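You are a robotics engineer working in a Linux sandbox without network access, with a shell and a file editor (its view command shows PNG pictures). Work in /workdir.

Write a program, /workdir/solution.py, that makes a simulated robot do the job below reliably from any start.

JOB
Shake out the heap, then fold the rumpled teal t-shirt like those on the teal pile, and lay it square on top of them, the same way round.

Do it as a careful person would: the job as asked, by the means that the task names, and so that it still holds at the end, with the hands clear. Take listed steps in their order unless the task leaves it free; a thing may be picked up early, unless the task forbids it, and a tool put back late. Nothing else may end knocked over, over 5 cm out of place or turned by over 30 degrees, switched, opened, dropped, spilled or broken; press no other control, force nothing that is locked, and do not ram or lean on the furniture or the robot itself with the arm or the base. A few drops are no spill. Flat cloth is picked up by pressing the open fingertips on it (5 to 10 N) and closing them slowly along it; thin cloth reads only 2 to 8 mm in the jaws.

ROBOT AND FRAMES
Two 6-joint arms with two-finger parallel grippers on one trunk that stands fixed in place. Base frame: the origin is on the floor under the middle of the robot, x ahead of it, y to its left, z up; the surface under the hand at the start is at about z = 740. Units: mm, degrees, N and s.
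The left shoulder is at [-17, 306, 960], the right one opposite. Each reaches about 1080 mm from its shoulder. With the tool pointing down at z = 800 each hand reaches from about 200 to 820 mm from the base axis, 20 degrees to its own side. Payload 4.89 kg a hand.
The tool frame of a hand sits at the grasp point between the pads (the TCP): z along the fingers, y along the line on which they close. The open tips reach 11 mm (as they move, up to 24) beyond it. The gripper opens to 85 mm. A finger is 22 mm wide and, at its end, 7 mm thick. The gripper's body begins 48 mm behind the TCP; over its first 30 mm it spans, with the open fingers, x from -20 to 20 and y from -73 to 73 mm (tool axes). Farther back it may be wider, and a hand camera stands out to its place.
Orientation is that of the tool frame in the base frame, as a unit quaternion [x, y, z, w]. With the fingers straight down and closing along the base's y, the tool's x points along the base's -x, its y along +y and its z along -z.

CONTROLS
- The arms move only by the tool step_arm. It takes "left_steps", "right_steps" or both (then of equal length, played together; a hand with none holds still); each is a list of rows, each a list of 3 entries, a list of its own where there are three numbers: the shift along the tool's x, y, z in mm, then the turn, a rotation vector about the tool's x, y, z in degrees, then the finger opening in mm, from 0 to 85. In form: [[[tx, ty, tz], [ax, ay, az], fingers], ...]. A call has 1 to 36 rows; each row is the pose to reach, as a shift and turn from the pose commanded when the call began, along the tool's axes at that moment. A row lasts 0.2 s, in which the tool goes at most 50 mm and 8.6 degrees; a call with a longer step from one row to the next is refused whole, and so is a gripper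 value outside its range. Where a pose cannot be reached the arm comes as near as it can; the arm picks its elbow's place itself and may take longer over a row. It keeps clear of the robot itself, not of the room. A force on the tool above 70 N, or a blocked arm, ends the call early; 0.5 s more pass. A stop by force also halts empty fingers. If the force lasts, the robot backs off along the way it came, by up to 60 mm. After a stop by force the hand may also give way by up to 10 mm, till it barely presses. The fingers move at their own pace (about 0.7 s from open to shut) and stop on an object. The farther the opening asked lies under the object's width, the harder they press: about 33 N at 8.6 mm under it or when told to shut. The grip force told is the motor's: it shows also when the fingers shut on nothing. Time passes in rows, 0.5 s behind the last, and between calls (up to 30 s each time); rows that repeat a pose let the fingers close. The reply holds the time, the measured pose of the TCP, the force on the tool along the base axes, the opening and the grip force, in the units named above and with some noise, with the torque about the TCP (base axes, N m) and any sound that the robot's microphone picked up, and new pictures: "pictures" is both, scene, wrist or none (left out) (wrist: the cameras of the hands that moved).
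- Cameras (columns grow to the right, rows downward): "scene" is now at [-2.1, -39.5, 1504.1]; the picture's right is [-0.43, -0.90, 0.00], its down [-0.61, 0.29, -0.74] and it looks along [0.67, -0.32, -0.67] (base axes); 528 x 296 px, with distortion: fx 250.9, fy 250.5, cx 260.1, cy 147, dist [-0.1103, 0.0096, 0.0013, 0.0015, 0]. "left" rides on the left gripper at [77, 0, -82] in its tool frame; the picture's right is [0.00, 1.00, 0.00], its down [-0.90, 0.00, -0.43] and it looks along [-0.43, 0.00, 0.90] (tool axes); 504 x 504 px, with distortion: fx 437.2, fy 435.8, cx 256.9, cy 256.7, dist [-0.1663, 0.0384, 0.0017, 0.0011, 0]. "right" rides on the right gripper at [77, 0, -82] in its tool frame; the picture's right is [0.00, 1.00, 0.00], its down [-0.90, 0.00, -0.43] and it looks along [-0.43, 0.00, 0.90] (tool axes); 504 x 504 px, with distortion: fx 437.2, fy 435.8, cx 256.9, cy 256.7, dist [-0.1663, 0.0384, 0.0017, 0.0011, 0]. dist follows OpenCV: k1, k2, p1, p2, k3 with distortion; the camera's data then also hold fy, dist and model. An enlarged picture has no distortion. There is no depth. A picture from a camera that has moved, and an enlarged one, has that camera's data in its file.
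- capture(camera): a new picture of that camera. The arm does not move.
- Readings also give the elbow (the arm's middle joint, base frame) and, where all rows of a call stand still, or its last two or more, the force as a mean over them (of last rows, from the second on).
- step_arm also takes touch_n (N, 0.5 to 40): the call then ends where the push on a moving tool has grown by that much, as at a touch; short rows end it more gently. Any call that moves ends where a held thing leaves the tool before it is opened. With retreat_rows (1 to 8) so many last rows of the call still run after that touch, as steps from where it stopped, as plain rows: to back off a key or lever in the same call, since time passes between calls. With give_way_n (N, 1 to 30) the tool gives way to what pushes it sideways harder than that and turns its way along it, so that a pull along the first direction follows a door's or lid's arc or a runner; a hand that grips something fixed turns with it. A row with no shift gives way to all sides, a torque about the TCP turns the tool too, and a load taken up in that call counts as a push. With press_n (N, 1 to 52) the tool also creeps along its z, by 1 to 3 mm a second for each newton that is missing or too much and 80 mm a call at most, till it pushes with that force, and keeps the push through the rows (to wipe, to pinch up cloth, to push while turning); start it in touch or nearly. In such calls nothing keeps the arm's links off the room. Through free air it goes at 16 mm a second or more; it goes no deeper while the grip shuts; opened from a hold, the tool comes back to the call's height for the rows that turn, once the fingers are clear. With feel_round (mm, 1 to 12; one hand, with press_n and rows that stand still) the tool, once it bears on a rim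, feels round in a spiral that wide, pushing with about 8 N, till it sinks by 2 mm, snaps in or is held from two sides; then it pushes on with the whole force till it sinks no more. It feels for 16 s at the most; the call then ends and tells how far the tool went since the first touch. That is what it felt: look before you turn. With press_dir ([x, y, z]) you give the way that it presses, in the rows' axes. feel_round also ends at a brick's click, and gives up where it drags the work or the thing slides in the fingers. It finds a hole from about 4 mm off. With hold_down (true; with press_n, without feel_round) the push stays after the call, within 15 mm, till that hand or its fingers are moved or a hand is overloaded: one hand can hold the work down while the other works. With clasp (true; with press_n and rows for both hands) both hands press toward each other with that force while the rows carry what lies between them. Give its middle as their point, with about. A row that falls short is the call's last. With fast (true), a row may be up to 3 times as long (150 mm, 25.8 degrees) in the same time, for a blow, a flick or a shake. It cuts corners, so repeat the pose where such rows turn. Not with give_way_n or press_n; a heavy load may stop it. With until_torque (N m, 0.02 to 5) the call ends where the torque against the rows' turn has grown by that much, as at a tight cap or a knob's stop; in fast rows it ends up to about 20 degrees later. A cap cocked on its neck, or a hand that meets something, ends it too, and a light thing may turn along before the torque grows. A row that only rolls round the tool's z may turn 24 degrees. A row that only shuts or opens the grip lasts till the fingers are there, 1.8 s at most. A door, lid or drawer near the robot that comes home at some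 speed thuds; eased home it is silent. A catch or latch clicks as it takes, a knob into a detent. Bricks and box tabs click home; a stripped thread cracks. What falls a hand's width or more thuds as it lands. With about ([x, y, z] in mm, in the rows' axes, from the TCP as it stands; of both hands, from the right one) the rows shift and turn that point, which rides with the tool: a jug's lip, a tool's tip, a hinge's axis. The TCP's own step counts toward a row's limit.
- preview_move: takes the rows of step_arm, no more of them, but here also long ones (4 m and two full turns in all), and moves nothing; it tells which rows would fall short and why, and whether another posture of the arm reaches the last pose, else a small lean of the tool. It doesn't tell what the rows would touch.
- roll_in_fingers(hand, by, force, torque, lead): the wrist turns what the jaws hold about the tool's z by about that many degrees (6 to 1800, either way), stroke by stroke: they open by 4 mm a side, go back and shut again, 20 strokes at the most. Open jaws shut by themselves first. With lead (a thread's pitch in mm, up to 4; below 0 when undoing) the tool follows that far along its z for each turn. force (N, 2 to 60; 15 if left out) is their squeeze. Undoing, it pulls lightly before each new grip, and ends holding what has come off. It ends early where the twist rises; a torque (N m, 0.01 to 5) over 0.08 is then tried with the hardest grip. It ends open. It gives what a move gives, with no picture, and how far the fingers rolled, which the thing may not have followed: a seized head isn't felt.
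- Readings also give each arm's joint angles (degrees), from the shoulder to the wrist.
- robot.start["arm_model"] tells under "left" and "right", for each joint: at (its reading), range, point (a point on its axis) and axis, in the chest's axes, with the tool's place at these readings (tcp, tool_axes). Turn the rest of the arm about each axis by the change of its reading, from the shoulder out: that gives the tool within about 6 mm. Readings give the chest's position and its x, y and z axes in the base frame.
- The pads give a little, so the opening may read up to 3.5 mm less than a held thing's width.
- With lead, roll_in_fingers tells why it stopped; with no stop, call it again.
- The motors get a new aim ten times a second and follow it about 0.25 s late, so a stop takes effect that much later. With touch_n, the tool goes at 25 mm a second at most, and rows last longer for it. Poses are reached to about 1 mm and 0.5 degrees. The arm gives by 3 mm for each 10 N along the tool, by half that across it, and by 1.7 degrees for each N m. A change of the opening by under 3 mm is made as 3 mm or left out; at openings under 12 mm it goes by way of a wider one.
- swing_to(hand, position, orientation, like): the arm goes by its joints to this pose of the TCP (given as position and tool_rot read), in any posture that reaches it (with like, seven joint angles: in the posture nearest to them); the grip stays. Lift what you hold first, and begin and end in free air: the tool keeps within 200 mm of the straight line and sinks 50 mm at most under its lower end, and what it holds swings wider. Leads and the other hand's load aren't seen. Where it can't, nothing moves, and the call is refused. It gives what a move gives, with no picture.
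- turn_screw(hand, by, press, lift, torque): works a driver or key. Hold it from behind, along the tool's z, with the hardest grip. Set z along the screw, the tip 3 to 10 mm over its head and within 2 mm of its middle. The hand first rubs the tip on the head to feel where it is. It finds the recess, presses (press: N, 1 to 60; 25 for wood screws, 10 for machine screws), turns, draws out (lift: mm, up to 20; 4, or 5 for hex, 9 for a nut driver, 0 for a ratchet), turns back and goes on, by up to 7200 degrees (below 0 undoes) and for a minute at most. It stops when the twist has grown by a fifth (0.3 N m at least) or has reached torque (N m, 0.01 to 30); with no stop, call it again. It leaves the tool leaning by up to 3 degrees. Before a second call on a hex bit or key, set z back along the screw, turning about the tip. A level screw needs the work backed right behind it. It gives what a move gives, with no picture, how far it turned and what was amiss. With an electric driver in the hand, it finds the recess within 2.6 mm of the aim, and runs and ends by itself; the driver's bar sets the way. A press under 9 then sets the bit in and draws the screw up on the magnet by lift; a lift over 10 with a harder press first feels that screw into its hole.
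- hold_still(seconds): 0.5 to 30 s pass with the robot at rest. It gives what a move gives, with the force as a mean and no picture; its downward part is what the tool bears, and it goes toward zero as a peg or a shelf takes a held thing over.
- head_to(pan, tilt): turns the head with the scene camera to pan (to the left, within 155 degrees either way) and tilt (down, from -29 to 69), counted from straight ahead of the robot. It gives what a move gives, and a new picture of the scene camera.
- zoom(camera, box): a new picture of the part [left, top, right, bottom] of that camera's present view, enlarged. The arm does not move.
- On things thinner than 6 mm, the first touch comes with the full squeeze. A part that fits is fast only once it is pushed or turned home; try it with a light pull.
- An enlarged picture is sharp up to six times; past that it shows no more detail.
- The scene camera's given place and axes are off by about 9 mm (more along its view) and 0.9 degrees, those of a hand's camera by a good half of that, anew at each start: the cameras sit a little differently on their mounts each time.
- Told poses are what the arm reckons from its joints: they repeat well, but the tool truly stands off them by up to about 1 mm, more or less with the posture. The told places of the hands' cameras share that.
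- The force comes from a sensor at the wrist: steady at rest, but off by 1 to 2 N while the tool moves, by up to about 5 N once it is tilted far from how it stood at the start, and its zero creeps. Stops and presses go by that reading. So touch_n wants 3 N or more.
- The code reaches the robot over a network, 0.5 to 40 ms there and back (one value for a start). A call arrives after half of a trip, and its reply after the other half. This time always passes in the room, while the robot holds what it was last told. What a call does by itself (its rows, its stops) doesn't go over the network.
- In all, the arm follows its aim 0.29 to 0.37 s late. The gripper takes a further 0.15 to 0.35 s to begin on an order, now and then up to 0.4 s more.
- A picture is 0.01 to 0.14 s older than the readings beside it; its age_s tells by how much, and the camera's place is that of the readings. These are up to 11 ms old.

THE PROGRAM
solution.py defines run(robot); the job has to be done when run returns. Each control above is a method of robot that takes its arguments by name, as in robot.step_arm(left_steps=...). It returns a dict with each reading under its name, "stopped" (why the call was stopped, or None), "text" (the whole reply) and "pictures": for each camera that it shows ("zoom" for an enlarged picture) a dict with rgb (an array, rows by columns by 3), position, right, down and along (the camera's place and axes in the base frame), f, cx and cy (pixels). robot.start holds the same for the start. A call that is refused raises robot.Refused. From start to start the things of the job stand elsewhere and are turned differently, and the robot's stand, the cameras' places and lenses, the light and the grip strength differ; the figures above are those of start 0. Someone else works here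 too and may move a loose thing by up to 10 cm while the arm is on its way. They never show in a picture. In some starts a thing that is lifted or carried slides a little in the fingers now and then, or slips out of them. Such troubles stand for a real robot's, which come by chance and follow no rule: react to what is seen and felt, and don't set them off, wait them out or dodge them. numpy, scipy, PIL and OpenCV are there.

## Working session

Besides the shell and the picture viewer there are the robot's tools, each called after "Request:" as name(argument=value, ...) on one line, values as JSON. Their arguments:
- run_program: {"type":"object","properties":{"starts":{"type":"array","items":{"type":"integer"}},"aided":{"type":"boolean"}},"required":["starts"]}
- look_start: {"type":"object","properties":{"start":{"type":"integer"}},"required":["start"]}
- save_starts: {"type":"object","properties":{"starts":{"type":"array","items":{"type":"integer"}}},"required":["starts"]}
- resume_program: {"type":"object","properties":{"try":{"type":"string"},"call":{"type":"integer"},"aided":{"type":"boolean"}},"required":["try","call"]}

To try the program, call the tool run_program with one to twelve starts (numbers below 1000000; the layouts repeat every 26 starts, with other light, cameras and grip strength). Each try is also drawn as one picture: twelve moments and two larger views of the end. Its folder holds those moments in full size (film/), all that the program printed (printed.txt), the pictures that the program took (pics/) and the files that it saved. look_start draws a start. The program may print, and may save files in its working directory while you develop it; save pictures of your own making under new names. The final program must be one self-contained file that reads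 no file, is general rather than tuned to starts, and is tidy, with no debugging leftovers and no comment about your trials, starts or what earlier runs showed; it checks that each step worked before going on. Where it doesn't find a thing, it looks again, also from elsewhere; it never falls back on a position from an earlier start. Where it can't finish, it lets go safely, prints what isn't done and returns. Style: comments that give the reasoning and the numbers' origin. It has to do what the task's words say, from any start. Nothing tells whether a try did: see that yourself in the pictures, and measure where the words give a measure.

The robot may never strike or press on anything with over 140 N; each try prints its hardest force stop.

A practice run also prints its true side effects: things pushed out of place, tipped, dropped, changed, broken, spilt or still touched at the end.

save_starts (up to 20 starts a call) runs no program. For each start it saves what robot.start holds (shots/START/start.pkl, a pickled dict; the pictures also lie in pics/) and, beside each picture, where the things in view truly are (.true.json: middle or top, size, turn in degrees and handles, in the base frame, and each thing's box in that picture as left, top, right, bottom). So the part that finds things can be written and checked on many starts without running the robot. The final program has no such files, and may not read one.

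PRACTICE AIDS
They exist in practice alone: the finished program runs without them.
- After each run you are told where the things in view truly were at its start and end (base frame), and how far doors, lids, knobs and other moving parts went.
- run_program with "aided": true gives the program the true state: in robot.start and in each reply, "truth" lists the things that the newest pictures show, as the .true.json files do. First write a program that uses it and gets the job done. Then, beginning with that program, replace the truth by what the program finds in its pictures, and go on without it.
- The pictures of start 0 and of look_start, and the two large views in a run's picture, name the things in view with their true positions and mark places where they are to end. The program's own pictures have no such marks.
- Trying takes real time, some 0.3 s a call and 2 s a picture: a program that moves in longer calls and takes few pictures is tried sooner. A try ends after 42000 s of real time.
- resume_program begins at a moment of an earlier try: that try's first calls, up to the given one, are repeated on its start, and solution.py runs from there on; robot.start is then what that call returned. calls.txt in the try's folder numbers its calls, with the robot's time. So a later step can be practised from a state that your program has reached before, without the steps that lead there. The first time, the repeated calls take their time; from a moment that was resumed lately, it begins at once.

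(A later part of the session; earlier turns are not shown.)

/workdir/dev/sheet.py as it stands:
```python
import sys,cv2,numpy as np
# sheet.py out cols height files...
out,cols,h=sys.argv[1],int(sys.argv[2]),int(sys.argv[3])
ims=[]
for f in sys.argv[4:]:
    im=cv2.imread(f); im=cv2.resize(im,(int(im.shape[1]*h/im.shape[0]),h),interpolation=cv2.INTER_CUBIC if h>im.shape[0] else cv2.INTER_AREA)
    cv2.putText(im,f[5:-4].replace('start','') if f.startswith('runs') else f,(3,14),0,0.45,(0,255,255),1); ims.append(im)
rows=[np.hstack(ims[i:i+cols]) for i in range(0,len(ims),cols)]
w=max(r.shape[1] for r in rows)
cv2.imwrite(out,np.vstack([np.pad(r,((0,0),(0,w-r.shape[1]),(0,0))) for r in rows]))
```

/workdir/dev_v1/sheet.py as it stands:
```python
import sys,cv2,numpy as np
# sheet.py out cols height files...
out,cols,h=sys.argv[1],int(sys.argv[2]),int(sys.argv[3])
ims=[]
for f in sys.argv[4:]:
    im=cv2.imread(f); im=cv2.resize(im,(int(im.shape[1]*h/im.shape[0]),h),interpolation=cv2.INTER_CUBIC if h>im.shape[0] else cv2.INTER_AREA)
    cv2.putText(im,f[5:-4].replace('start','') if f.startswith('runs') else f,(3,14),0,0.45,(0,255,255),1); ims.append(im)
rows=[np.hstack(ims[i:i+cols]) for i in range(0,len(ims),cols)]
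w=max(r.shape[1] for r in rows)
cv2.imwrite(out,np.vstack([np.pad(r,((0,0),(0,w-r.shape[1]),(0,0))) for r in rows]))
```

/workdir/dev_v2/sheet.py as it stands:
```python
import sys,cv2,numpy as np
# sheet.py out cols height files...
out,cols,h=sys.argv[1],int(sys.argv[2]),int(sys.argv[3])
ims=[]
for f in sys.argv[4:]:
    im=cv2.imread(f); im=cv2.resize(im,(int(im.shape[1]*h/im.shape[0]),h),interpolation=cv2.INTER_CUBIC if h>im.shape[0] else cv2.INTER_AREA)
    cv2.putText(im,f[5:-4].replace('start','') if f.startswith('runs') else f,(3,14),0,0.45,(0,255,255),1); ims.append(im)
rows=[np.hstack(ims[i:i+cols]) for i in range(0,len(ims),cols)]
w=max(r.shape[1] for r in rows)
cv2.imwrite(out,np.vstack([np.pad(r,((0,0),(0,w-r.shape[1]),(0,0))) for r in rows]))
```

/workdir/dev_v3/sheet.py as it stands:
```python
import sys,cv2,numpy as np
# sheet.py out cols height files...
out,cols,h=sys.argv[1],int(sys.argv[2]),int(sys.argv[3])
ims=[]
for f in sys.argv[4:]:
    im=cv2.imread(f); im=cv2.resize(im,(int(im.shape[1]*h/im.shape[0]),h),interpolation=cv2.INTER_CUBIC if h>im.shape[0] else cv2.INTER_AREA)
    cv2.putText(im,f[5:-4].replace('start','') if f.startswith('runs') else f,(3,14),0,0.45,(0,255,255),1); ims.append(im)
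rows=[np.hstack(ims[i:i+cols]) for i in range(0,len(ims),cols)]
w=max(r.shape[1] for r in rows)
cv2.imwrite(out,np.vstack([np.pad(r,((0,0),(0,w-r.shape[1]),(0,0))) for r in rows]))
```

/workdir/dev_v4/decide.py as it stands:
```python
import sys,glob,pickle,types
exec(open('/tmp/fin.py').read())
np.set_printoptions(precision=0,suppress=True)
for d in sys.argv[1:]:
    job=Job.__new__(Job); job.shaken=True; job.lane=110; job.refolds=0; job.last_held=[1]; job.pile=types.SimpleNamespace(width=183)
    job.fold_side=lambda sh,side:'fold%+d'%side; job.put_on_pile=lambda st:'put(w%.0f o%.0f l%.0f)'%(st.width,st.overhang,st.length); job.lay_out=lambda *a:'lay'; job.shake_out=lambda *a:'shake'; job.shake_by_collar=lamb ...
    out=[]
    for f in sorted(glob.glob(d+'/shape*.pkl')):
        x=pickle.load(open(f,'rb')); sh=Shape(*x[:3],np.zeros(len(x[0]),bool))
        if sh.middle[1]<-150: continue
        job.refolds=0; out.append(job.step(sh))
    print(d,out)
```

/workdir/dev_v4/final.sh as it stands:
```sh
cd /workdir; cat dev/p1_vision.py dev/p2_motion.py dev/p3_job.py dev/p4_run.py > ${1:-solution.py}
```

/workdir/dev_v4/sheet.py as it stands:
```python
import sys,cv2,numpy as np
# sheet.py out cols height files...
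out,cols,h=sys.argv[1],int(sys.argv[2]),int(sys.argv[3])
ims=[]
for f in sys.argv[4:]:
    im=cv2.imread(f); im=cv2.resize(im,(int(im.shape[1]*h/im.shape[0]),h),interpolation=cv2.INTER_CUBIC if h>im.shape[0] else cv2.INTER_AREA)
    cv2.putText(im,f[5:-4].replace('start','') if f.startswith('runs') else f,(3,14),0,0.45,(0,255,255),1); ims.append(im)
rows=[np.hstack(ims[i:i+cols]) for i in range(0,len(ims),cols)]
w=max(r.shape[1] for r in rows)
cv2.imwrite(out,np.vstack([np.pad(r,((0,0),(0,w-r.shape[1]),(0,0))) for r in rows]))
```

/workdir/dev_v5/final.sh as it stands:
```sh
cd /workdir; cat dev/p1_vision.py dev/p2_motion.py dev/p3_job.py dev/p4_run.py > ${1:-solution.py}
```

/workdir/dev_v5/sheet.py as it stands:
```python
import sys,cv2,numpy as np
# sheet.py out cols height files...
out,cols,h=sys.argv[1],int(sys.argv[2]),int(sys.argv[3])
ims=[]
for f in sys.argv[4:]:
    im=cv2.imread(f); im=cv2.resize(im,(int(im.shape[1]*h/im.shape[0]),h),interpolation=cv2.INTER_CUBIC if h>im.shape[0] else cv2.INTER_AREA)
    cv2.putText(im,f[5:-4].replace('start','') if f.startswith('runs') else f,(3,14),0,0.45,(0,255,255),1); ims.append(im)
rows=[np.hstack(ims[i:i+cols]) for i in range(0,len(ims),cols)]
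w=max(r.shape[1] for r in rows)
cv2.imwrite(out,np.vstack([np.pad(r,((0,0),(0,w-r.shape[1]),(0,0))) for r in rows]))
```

View /workdir/view/a.png

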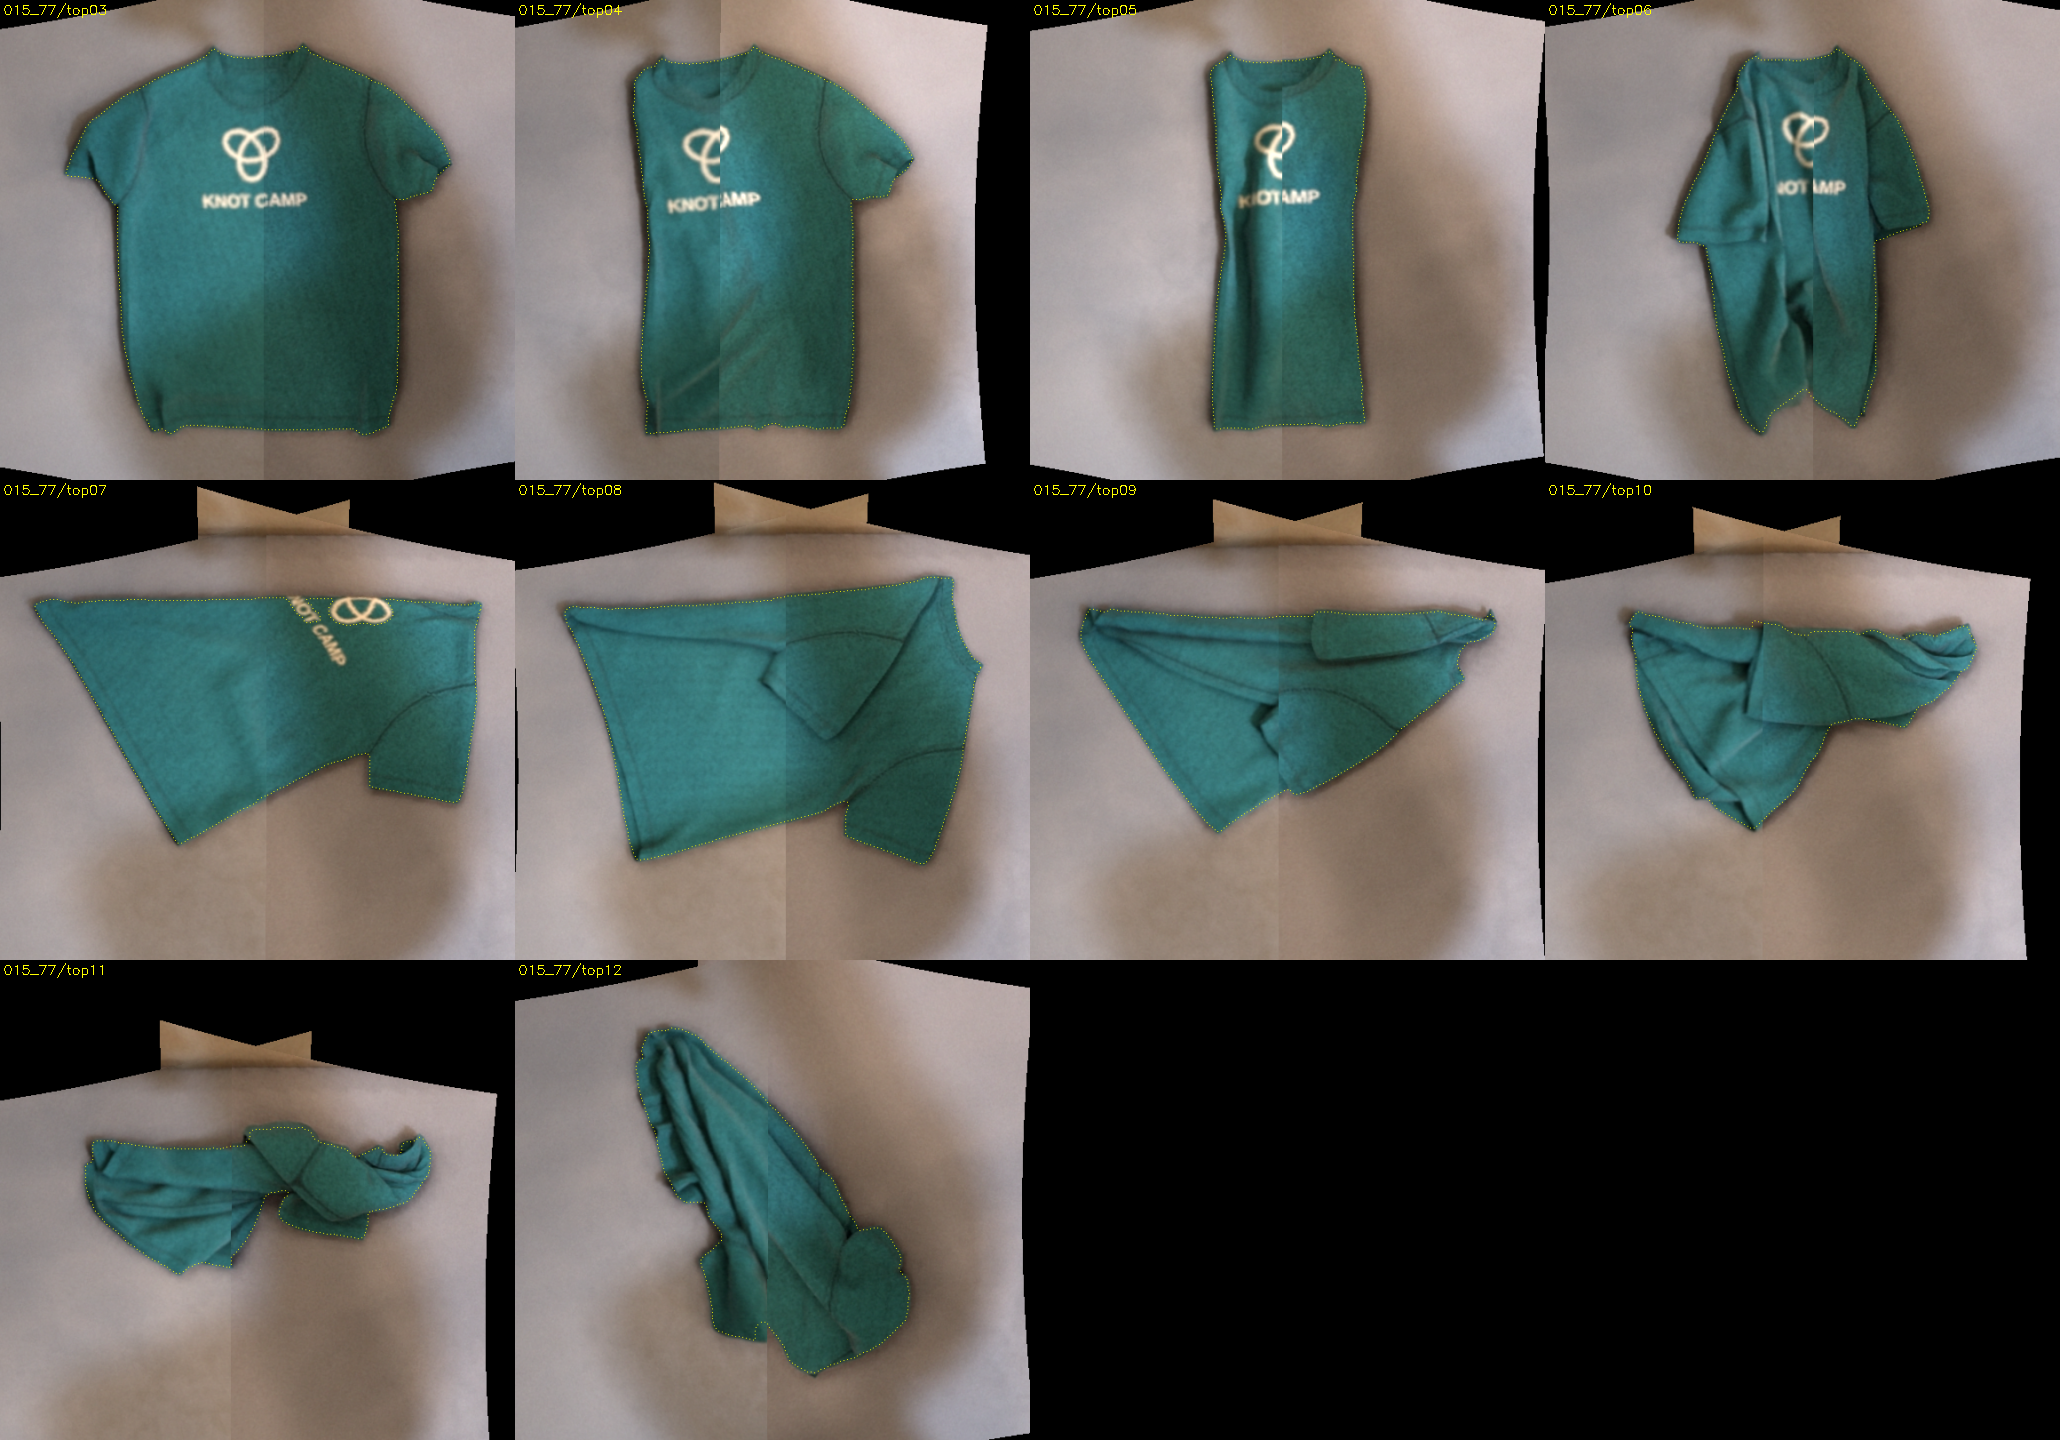

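```bash
cd /workdir; f=""; for k in 73 53 54 55 58 60 61 66; do f="$f runs/015_start$k/top04.png runs/015_start$k/top05.png"; done; python3 dev/sheet.py view/a.png 4 440 $f; f=""; for k in 73 53 54 55 58 60 66 62 63 65; do f="$f $(ls runs/015_start$k/side*.png | tail -1)"; done;  python3 dev/sheet.py view/b.png 3 420 $f
```

```text
(no output)
```

View /workdir/view/a.png

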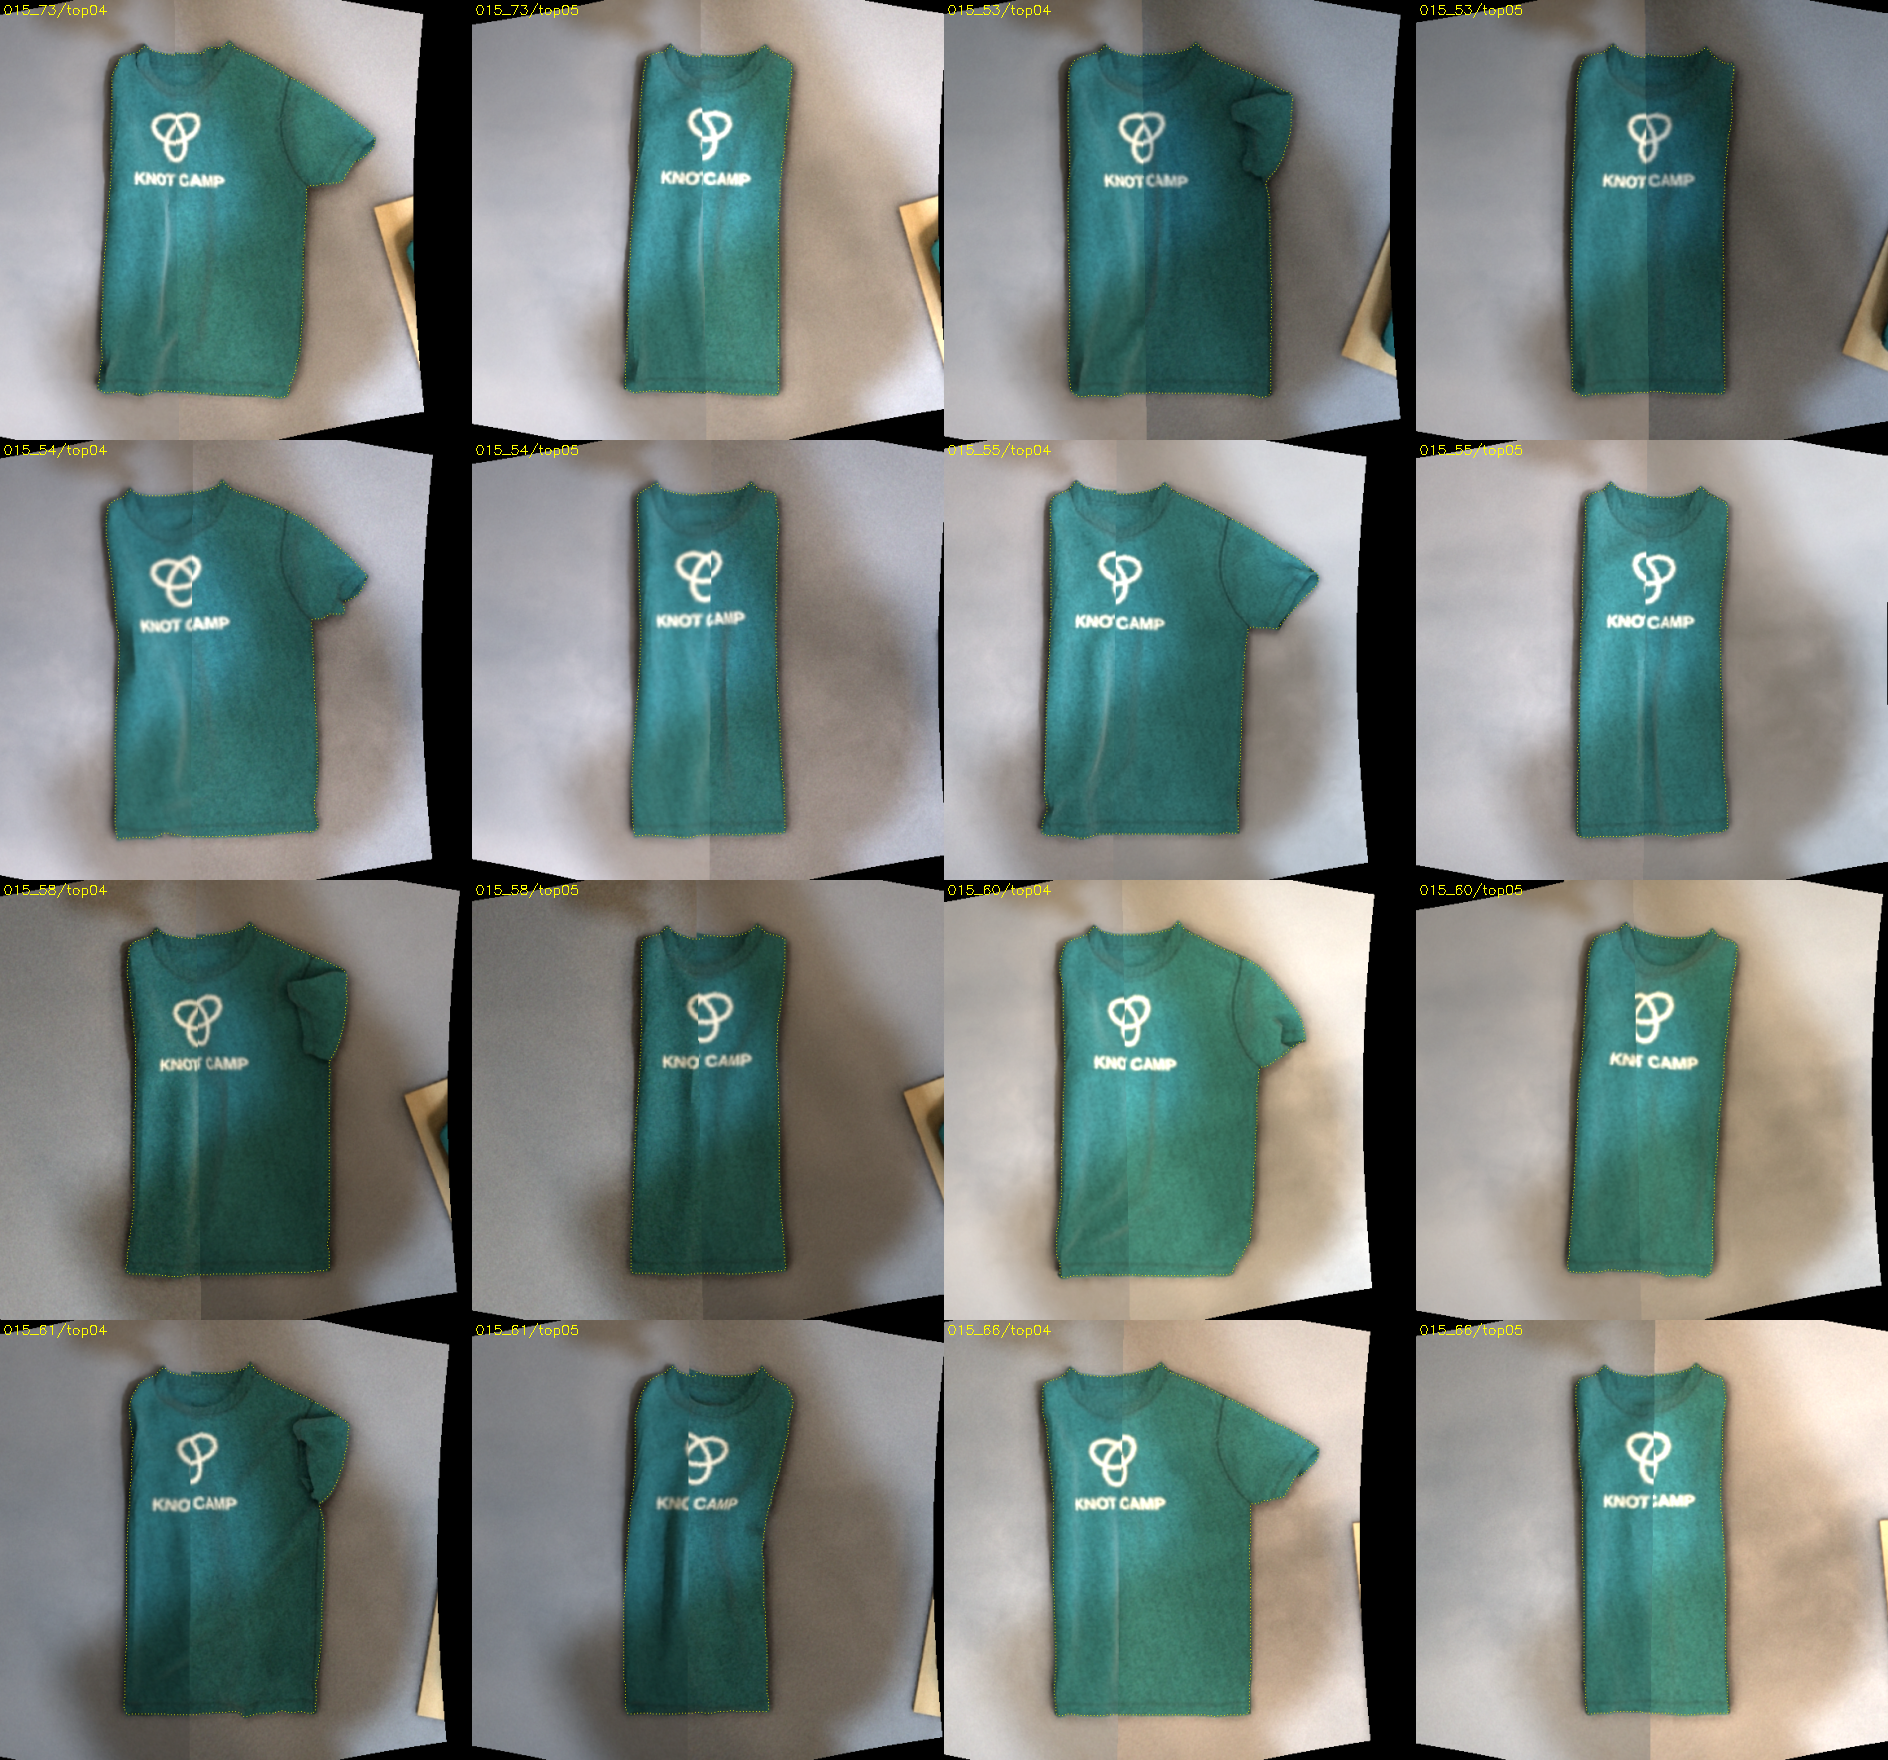

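View /workdir/view/b.png

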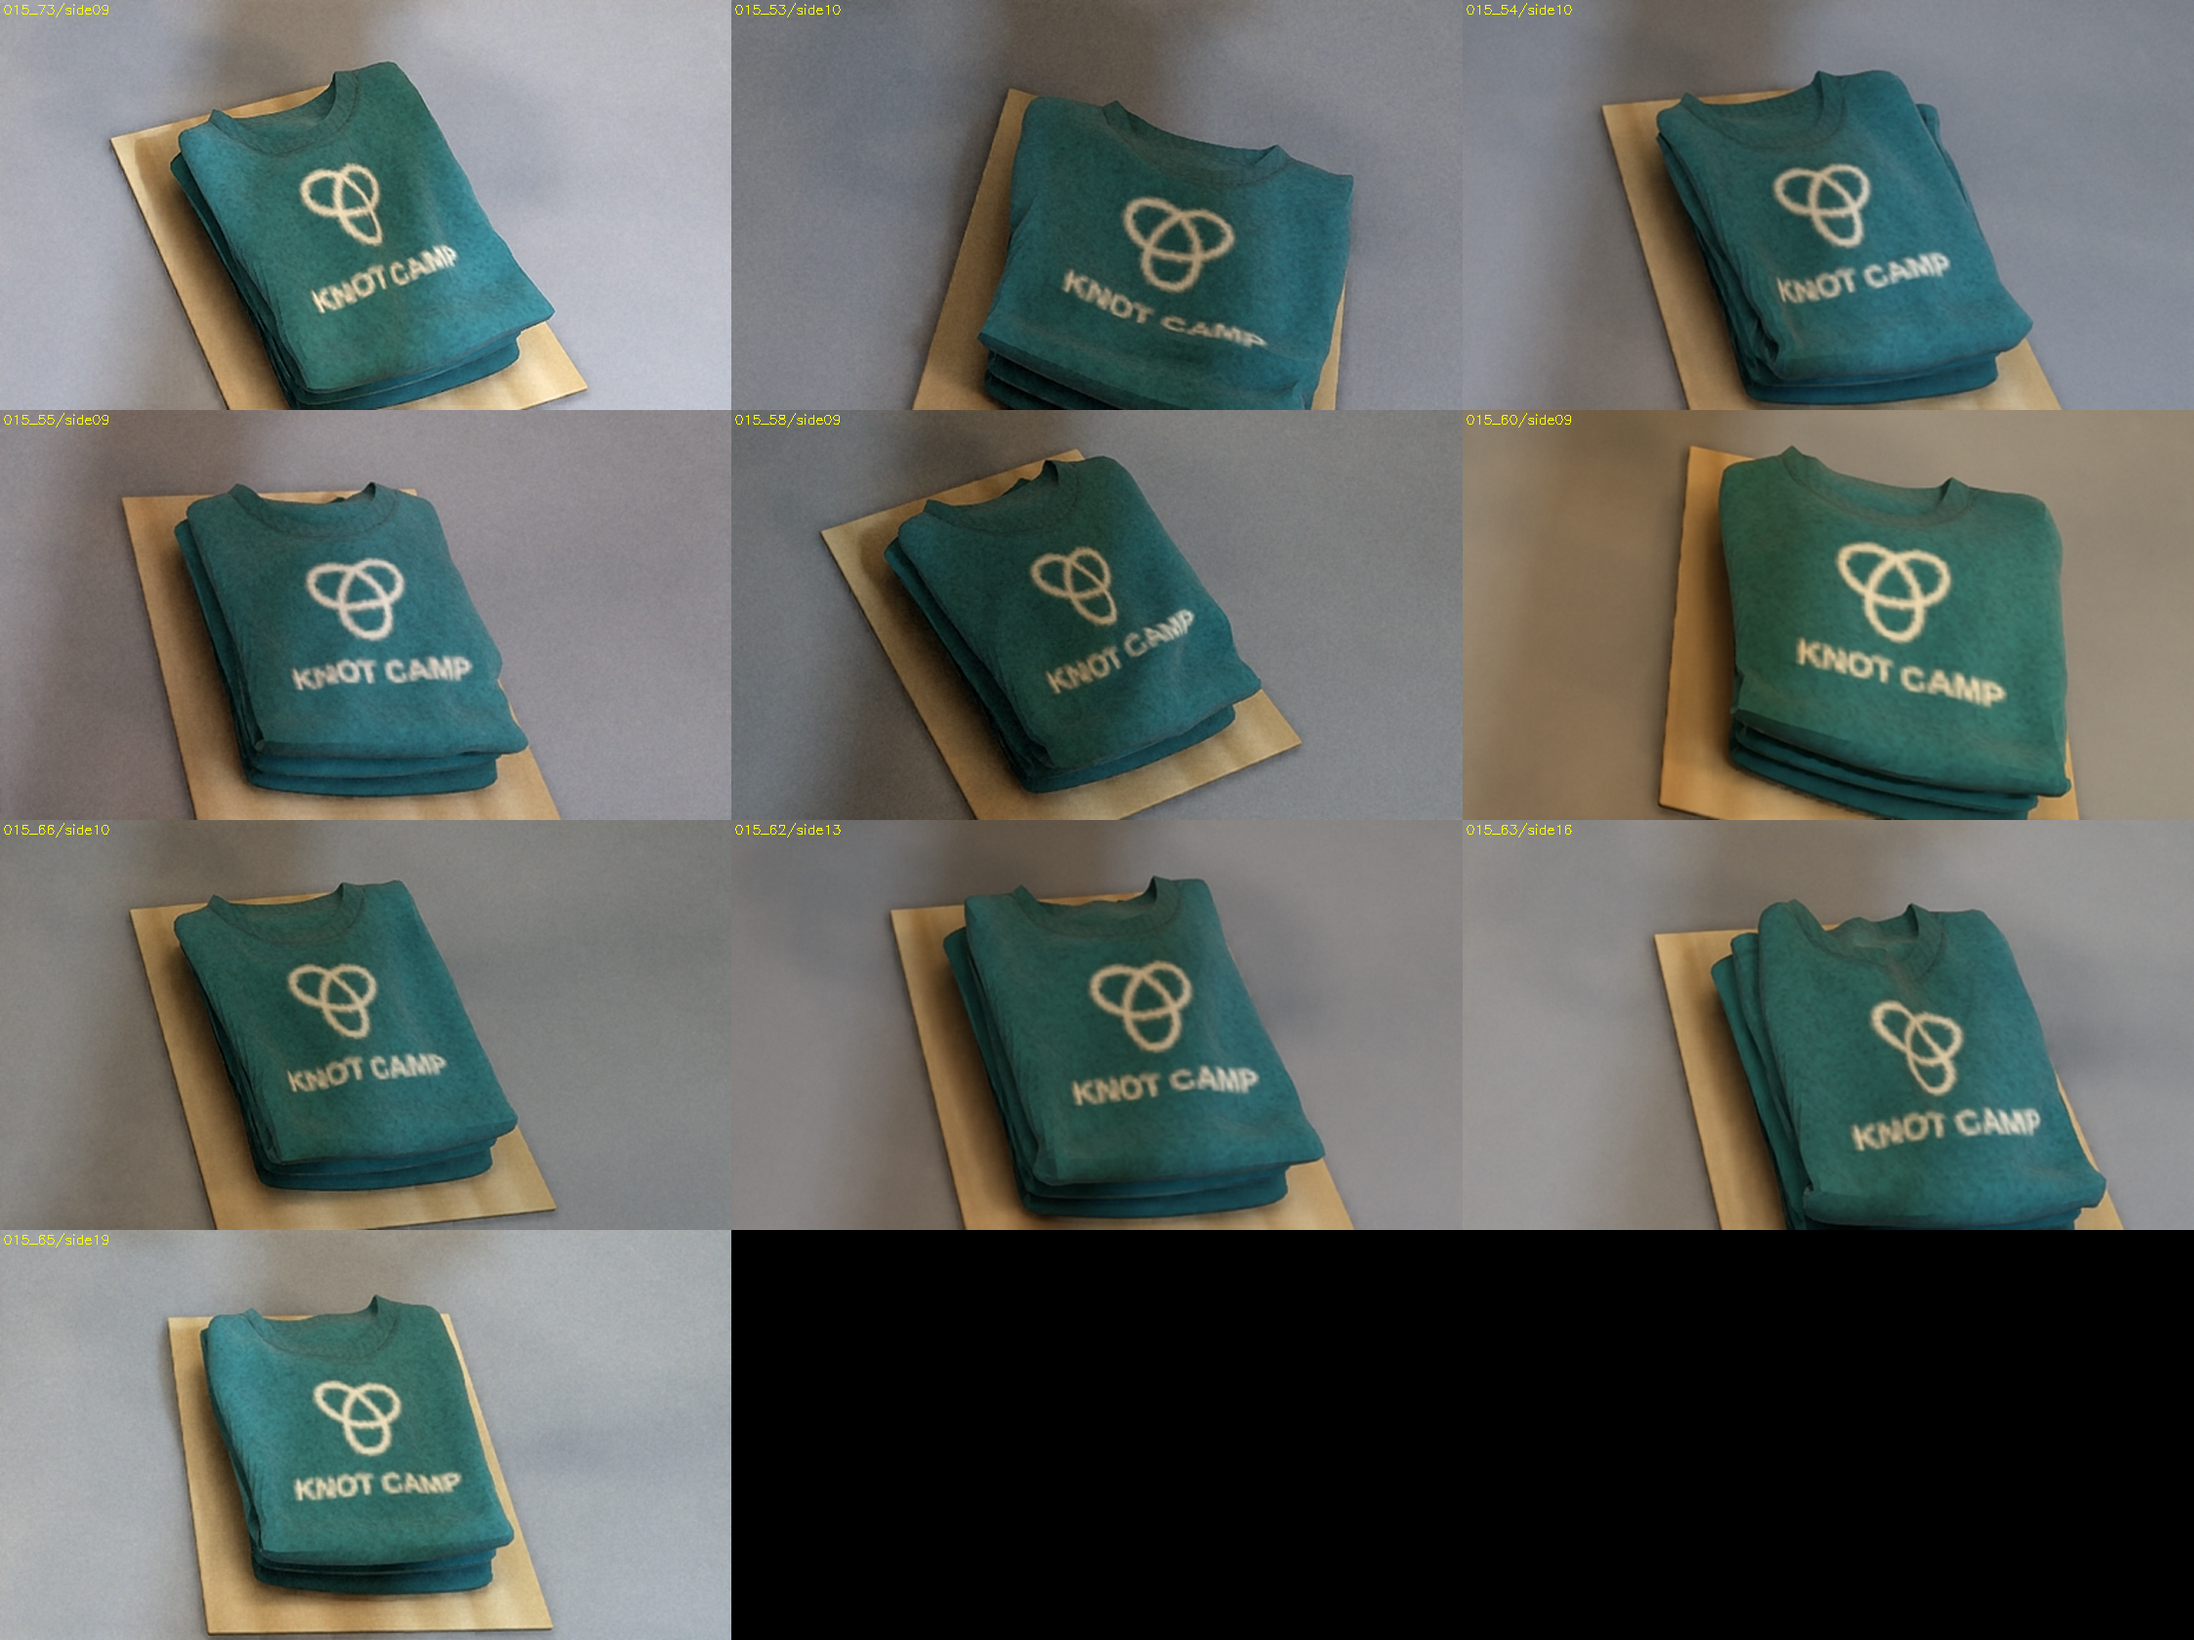

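```bash
cd /workdir; sed -n 20,48p runs/015_start77/calls.txt | cut -c1-200; ls runs/015_start77/film runs/015_start77/pics | head -70; grep -n -i -E 'taut|stretch|apart' dev_v*/p3_job.py | cut -c1-200 | head
```

```text
20 50.4 s step_arm
21 52.6 s step_arm
22 56.7 s step_arm
23 58.4 s step_arm
24 60.9 s step_arm
25 64.6 s step_arm
26 66.0 s step_arm
27 72.3 s step_arm
28 80.2 s step_arm
29 83.6 s step_arm
30 86.0 s step_arm
31 89.3 s step_arm
32 92.8 s step_arm
33 94.2 s step_arm
34 100.5 s step_arm
35 102.9 s step_arm
36 106.0 s step_arm
37 108.8 s step_arm
38 112.1 s step_arm
39 115.6 s step_arm
40 116.9 s step_arm
41 123.2 s step_arm
42 125.2 s step_arm
43 128.1 s step_arm
44 130.8 s step_arm
45 134.1 s step_arm
46 137.0 s step_arm
47 138.3 s step_arm
48 144.6 s step_arm
runs/015_start77/film:
00_0s.png
01_24s.png
02_44s.png
03_72s.png
04_100s.png
05_123s.png
06_164s.png
07_197s.png
08_250s.png
09_315s.png
10_374s.png
11_424s.png

runs/015_start77/pics:
000_left.json
000_left.png
000_right.json
000_right.png
000_scene.json
000_scene.png
001_left.json
001_left.png
001_right.json
001_right.png
003_scene.json
003_scene.png
004_zoom.json
004_zoom.png
005_right.json
005_right.png
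006_right.json
006_right.png
008_right.json
008_right.png
010_left.json
010_left.png
014_scene.json
014_scene.png
015_zoom.json
015_zoom.png
016_left.json
016_left.png
016_right.json
016_right.png
017_left.json
017_left.png
017_right.json
017_right.png
031_left.json
031_left.png
031_right.json
031_right.png
032_left.json
032_left.png
032_right.json
032_right.png
042_left.json
042_left.png
042_right.json
042_right.png
043_left.json
043_left.png
043_right.json
043_right.png
052_left.json
052_left.png
052_right.json
052_right.png
054_left.json
dev_v1/p3_job.py:241:        """Both hands upright and span apart across the lane, cameras outward."""
dev_v1/p3_job.py:258:        state(self, 'taut')
dev_v2/p3_job.py:272:        """Both hands upright and span apart across the lane, cameras outward."""
dev_v2/p3_job.py:289:        state(self, 'taut')
dev_v3/p3_job.py:262:        """Both hands span apart across the lane, cameras turned outward by yaw; near the wall they lean away from it."""
dev_v3/p3_job.py:285:        state(self, 'taut')
dev_v4/p3_job.py:317:        """Both hands span apart across the lane, or turned from that; their cameras turned outward by yaw."""
dev_v4/p3_job.py:332:            # Corners farther apart than the hem is long may lie on a diagonal, which opens nothing.
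dev_v4/p3_job.py:387:        for _ in range(3):               # apart till the cloth pulls; a fold that slips open can feel like that too
dev_v5/p3_job.py:299:        """Both hands span apart across the lane, their cameras turned outward by yaw."""
```

```bash
cd /workdir; ls runs/015_start61/pics | sed -n 30,70p; python3 dev/sheet.py view/a.png 3 520 runs/015_start61/top{08,09,10,11,12}.png
```

```text
016_right.png
017_left.json
017_left.png
017_right.json
017_right.png
029_left.json
029_left.png
029_right.json
029_right.png
031_left.json
031_left.png
031_right.json
031_right.png
039_left.json
039_left.png
039_right.json
039_right.png
041_left.json
041_left.png
041_right.json
041_right.png
049_left.json
049_left.png
049_right.json
049_right.png
051_left.json
051_left.png
051_right.json
051_right.png
059_left.json
059_left.png
059_right.json
059_right.png
060_left.json
060_left.png
060_right.json
060_right.png
063_left.json
063_left.png
063_right.json
063_right.png
```

View /workdir/view/a.png

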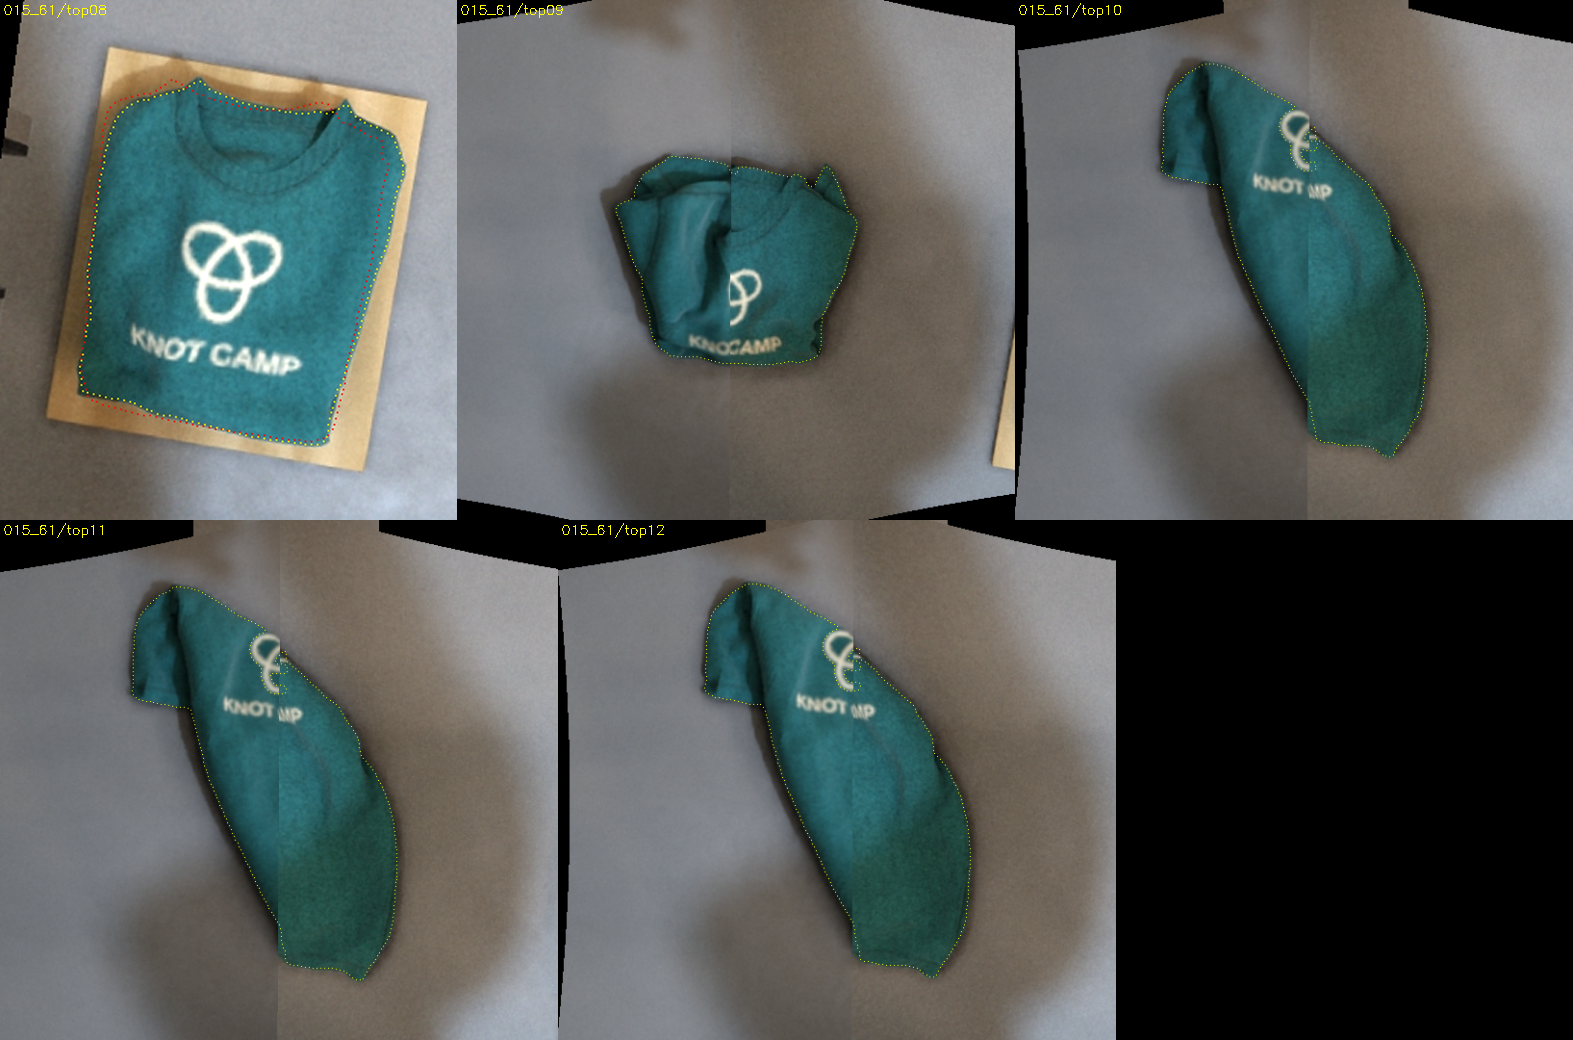

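```bash
cd /workdir; cat dev/decide.py; sh dev/final.sh /tmp/fin.py; rm -rf /tmp/dec; python3 dev/decide.py -d runs/015_start61 runs/015_start77 runs/015_start63 runs/015_start65 runs/015_start62 | tail -70; ls /tmp/dec
```

```text
import sys,glob,pickle,types
exec(open('/tmp/fin.py').read())
np.set_printoptions(precision=0,suppress=True)
draw='-d' in sys.argv
for d in [a for a in sys.argv[1:] if a!='-d']:
    job=Job.__new__(Job); job.shaken=True; job.lane=110; job.tried=[]; job.pile=types.SimpleNamespace(width=183)
    out=[]; prev=None
    for f in sorted(glob.glob(d+'/shape*.pkl')):
        x=pickle.load(open(f,'rb')); sh=Shape(*x[:3],np.zeros(len(x[0]),bool))
        if sh.middle[1]<-150 or sh.area==prev: continue
        prev=sh.area
        o=sh.outline; top=o[o[:,0]>770]; job.last_held=[top[np.argmin(top[:,1])],top[np.argmax(top[:,1])]] if len(top)>100 else []
        st,*a=job.choose_step(sh); name=st.__name__
        if name=='fold_side': name='fold%+d'%a[1]
        if name=='put_on_pile': name='put(%.0f)'%a[0].width
        out.append(f[-6:-4]+':'+name)
        if draw and name in('shake_out','lay_out','shake_by_collar'):
            im=cv2.imread(f.replace('shape','top').replace('.pkl','.png')); c=(o.min(0)+o.max(0))/2
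            px=lambda p:(int(c[1]+290-p[1]),int(c[0]+270-p[0]))
            pts=[]
            if name=='shake_out': cs=job.choose_corners(sh); pts=[q['place'] for q in cs.values()] if cs else []
            if name=='lay_out': pts=[q['place'] for q in a[1]]
            if name=='shake_by_collar': pts=[a[1].at(-24,w) for w in (57,-57)]
            for q,col in zip(pts,((0,0,255),(255,0,255))): cv2.circle(im,px(q),12,col,3)
            cv2.putText(im,name,(10,520),0,1.2,(0,255,255),2); cv2.imwrite('/tmp/dec/%s_%s.png'%(d[-2:],f[-6:-4]),im)
    print(d[5:],' '.join(out))
015_start61 02:lay_out 03:fold+1 04:fold-1 05:put(175) 09:shake_out 10:shake_out 12:shake_out 14:shake_out 16:shake_out 18:shake_out 20:shake_out 22:shake_out 24:shake_out 26:shake_out 28:shake_out 30:shake_out
015_start77 02:lay_out 03:fold+1 04:fold-1 05:shake_by_collar 06:shake_out 07:shake_out 08:shake_out 09:shake_out 10:shake_out 11:shake_out 12:shake_out 14:shake_out
015_start63 02:lay_out 04:shake_out 06:shake_out 07:shake_out 08:shake_out 09:lay_out 10:fold+1 11:fold-1 12:put(172)
015_start65 02:lay_out 03:fold+1 04:fold-1 05:put(184) 07:shake_out 09:shake_out 10:shake_out 11:shake_out 12:lay_out 13:fold+1 14:fold-1 15:put(172)
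015_start62 03:shake_out 05:shake_out 06:lay_out 07:fold+1 08:fold-1 09:put(173)ls: cannot access '/tmp/dec': No such file or directory
```

```bash
cd /workdir; mkdir -p /tmp/dec; python3 dev/decide.py -d runs/015_start61 runs/015_start77 runs/015_start63 runs/015_start65 runs/015_start62 >/dev/null; cd /tmp/dec; python3 /workdir/dev/sheet.py /workdir/view/a.png 6 360 61_09.png 61_10.png 77_0[6-9].png 77_1[012].png 63_0[4-9].png 65_0[79].png 65_1[012].png 62_0[356].png
```

```text
(no output)
```

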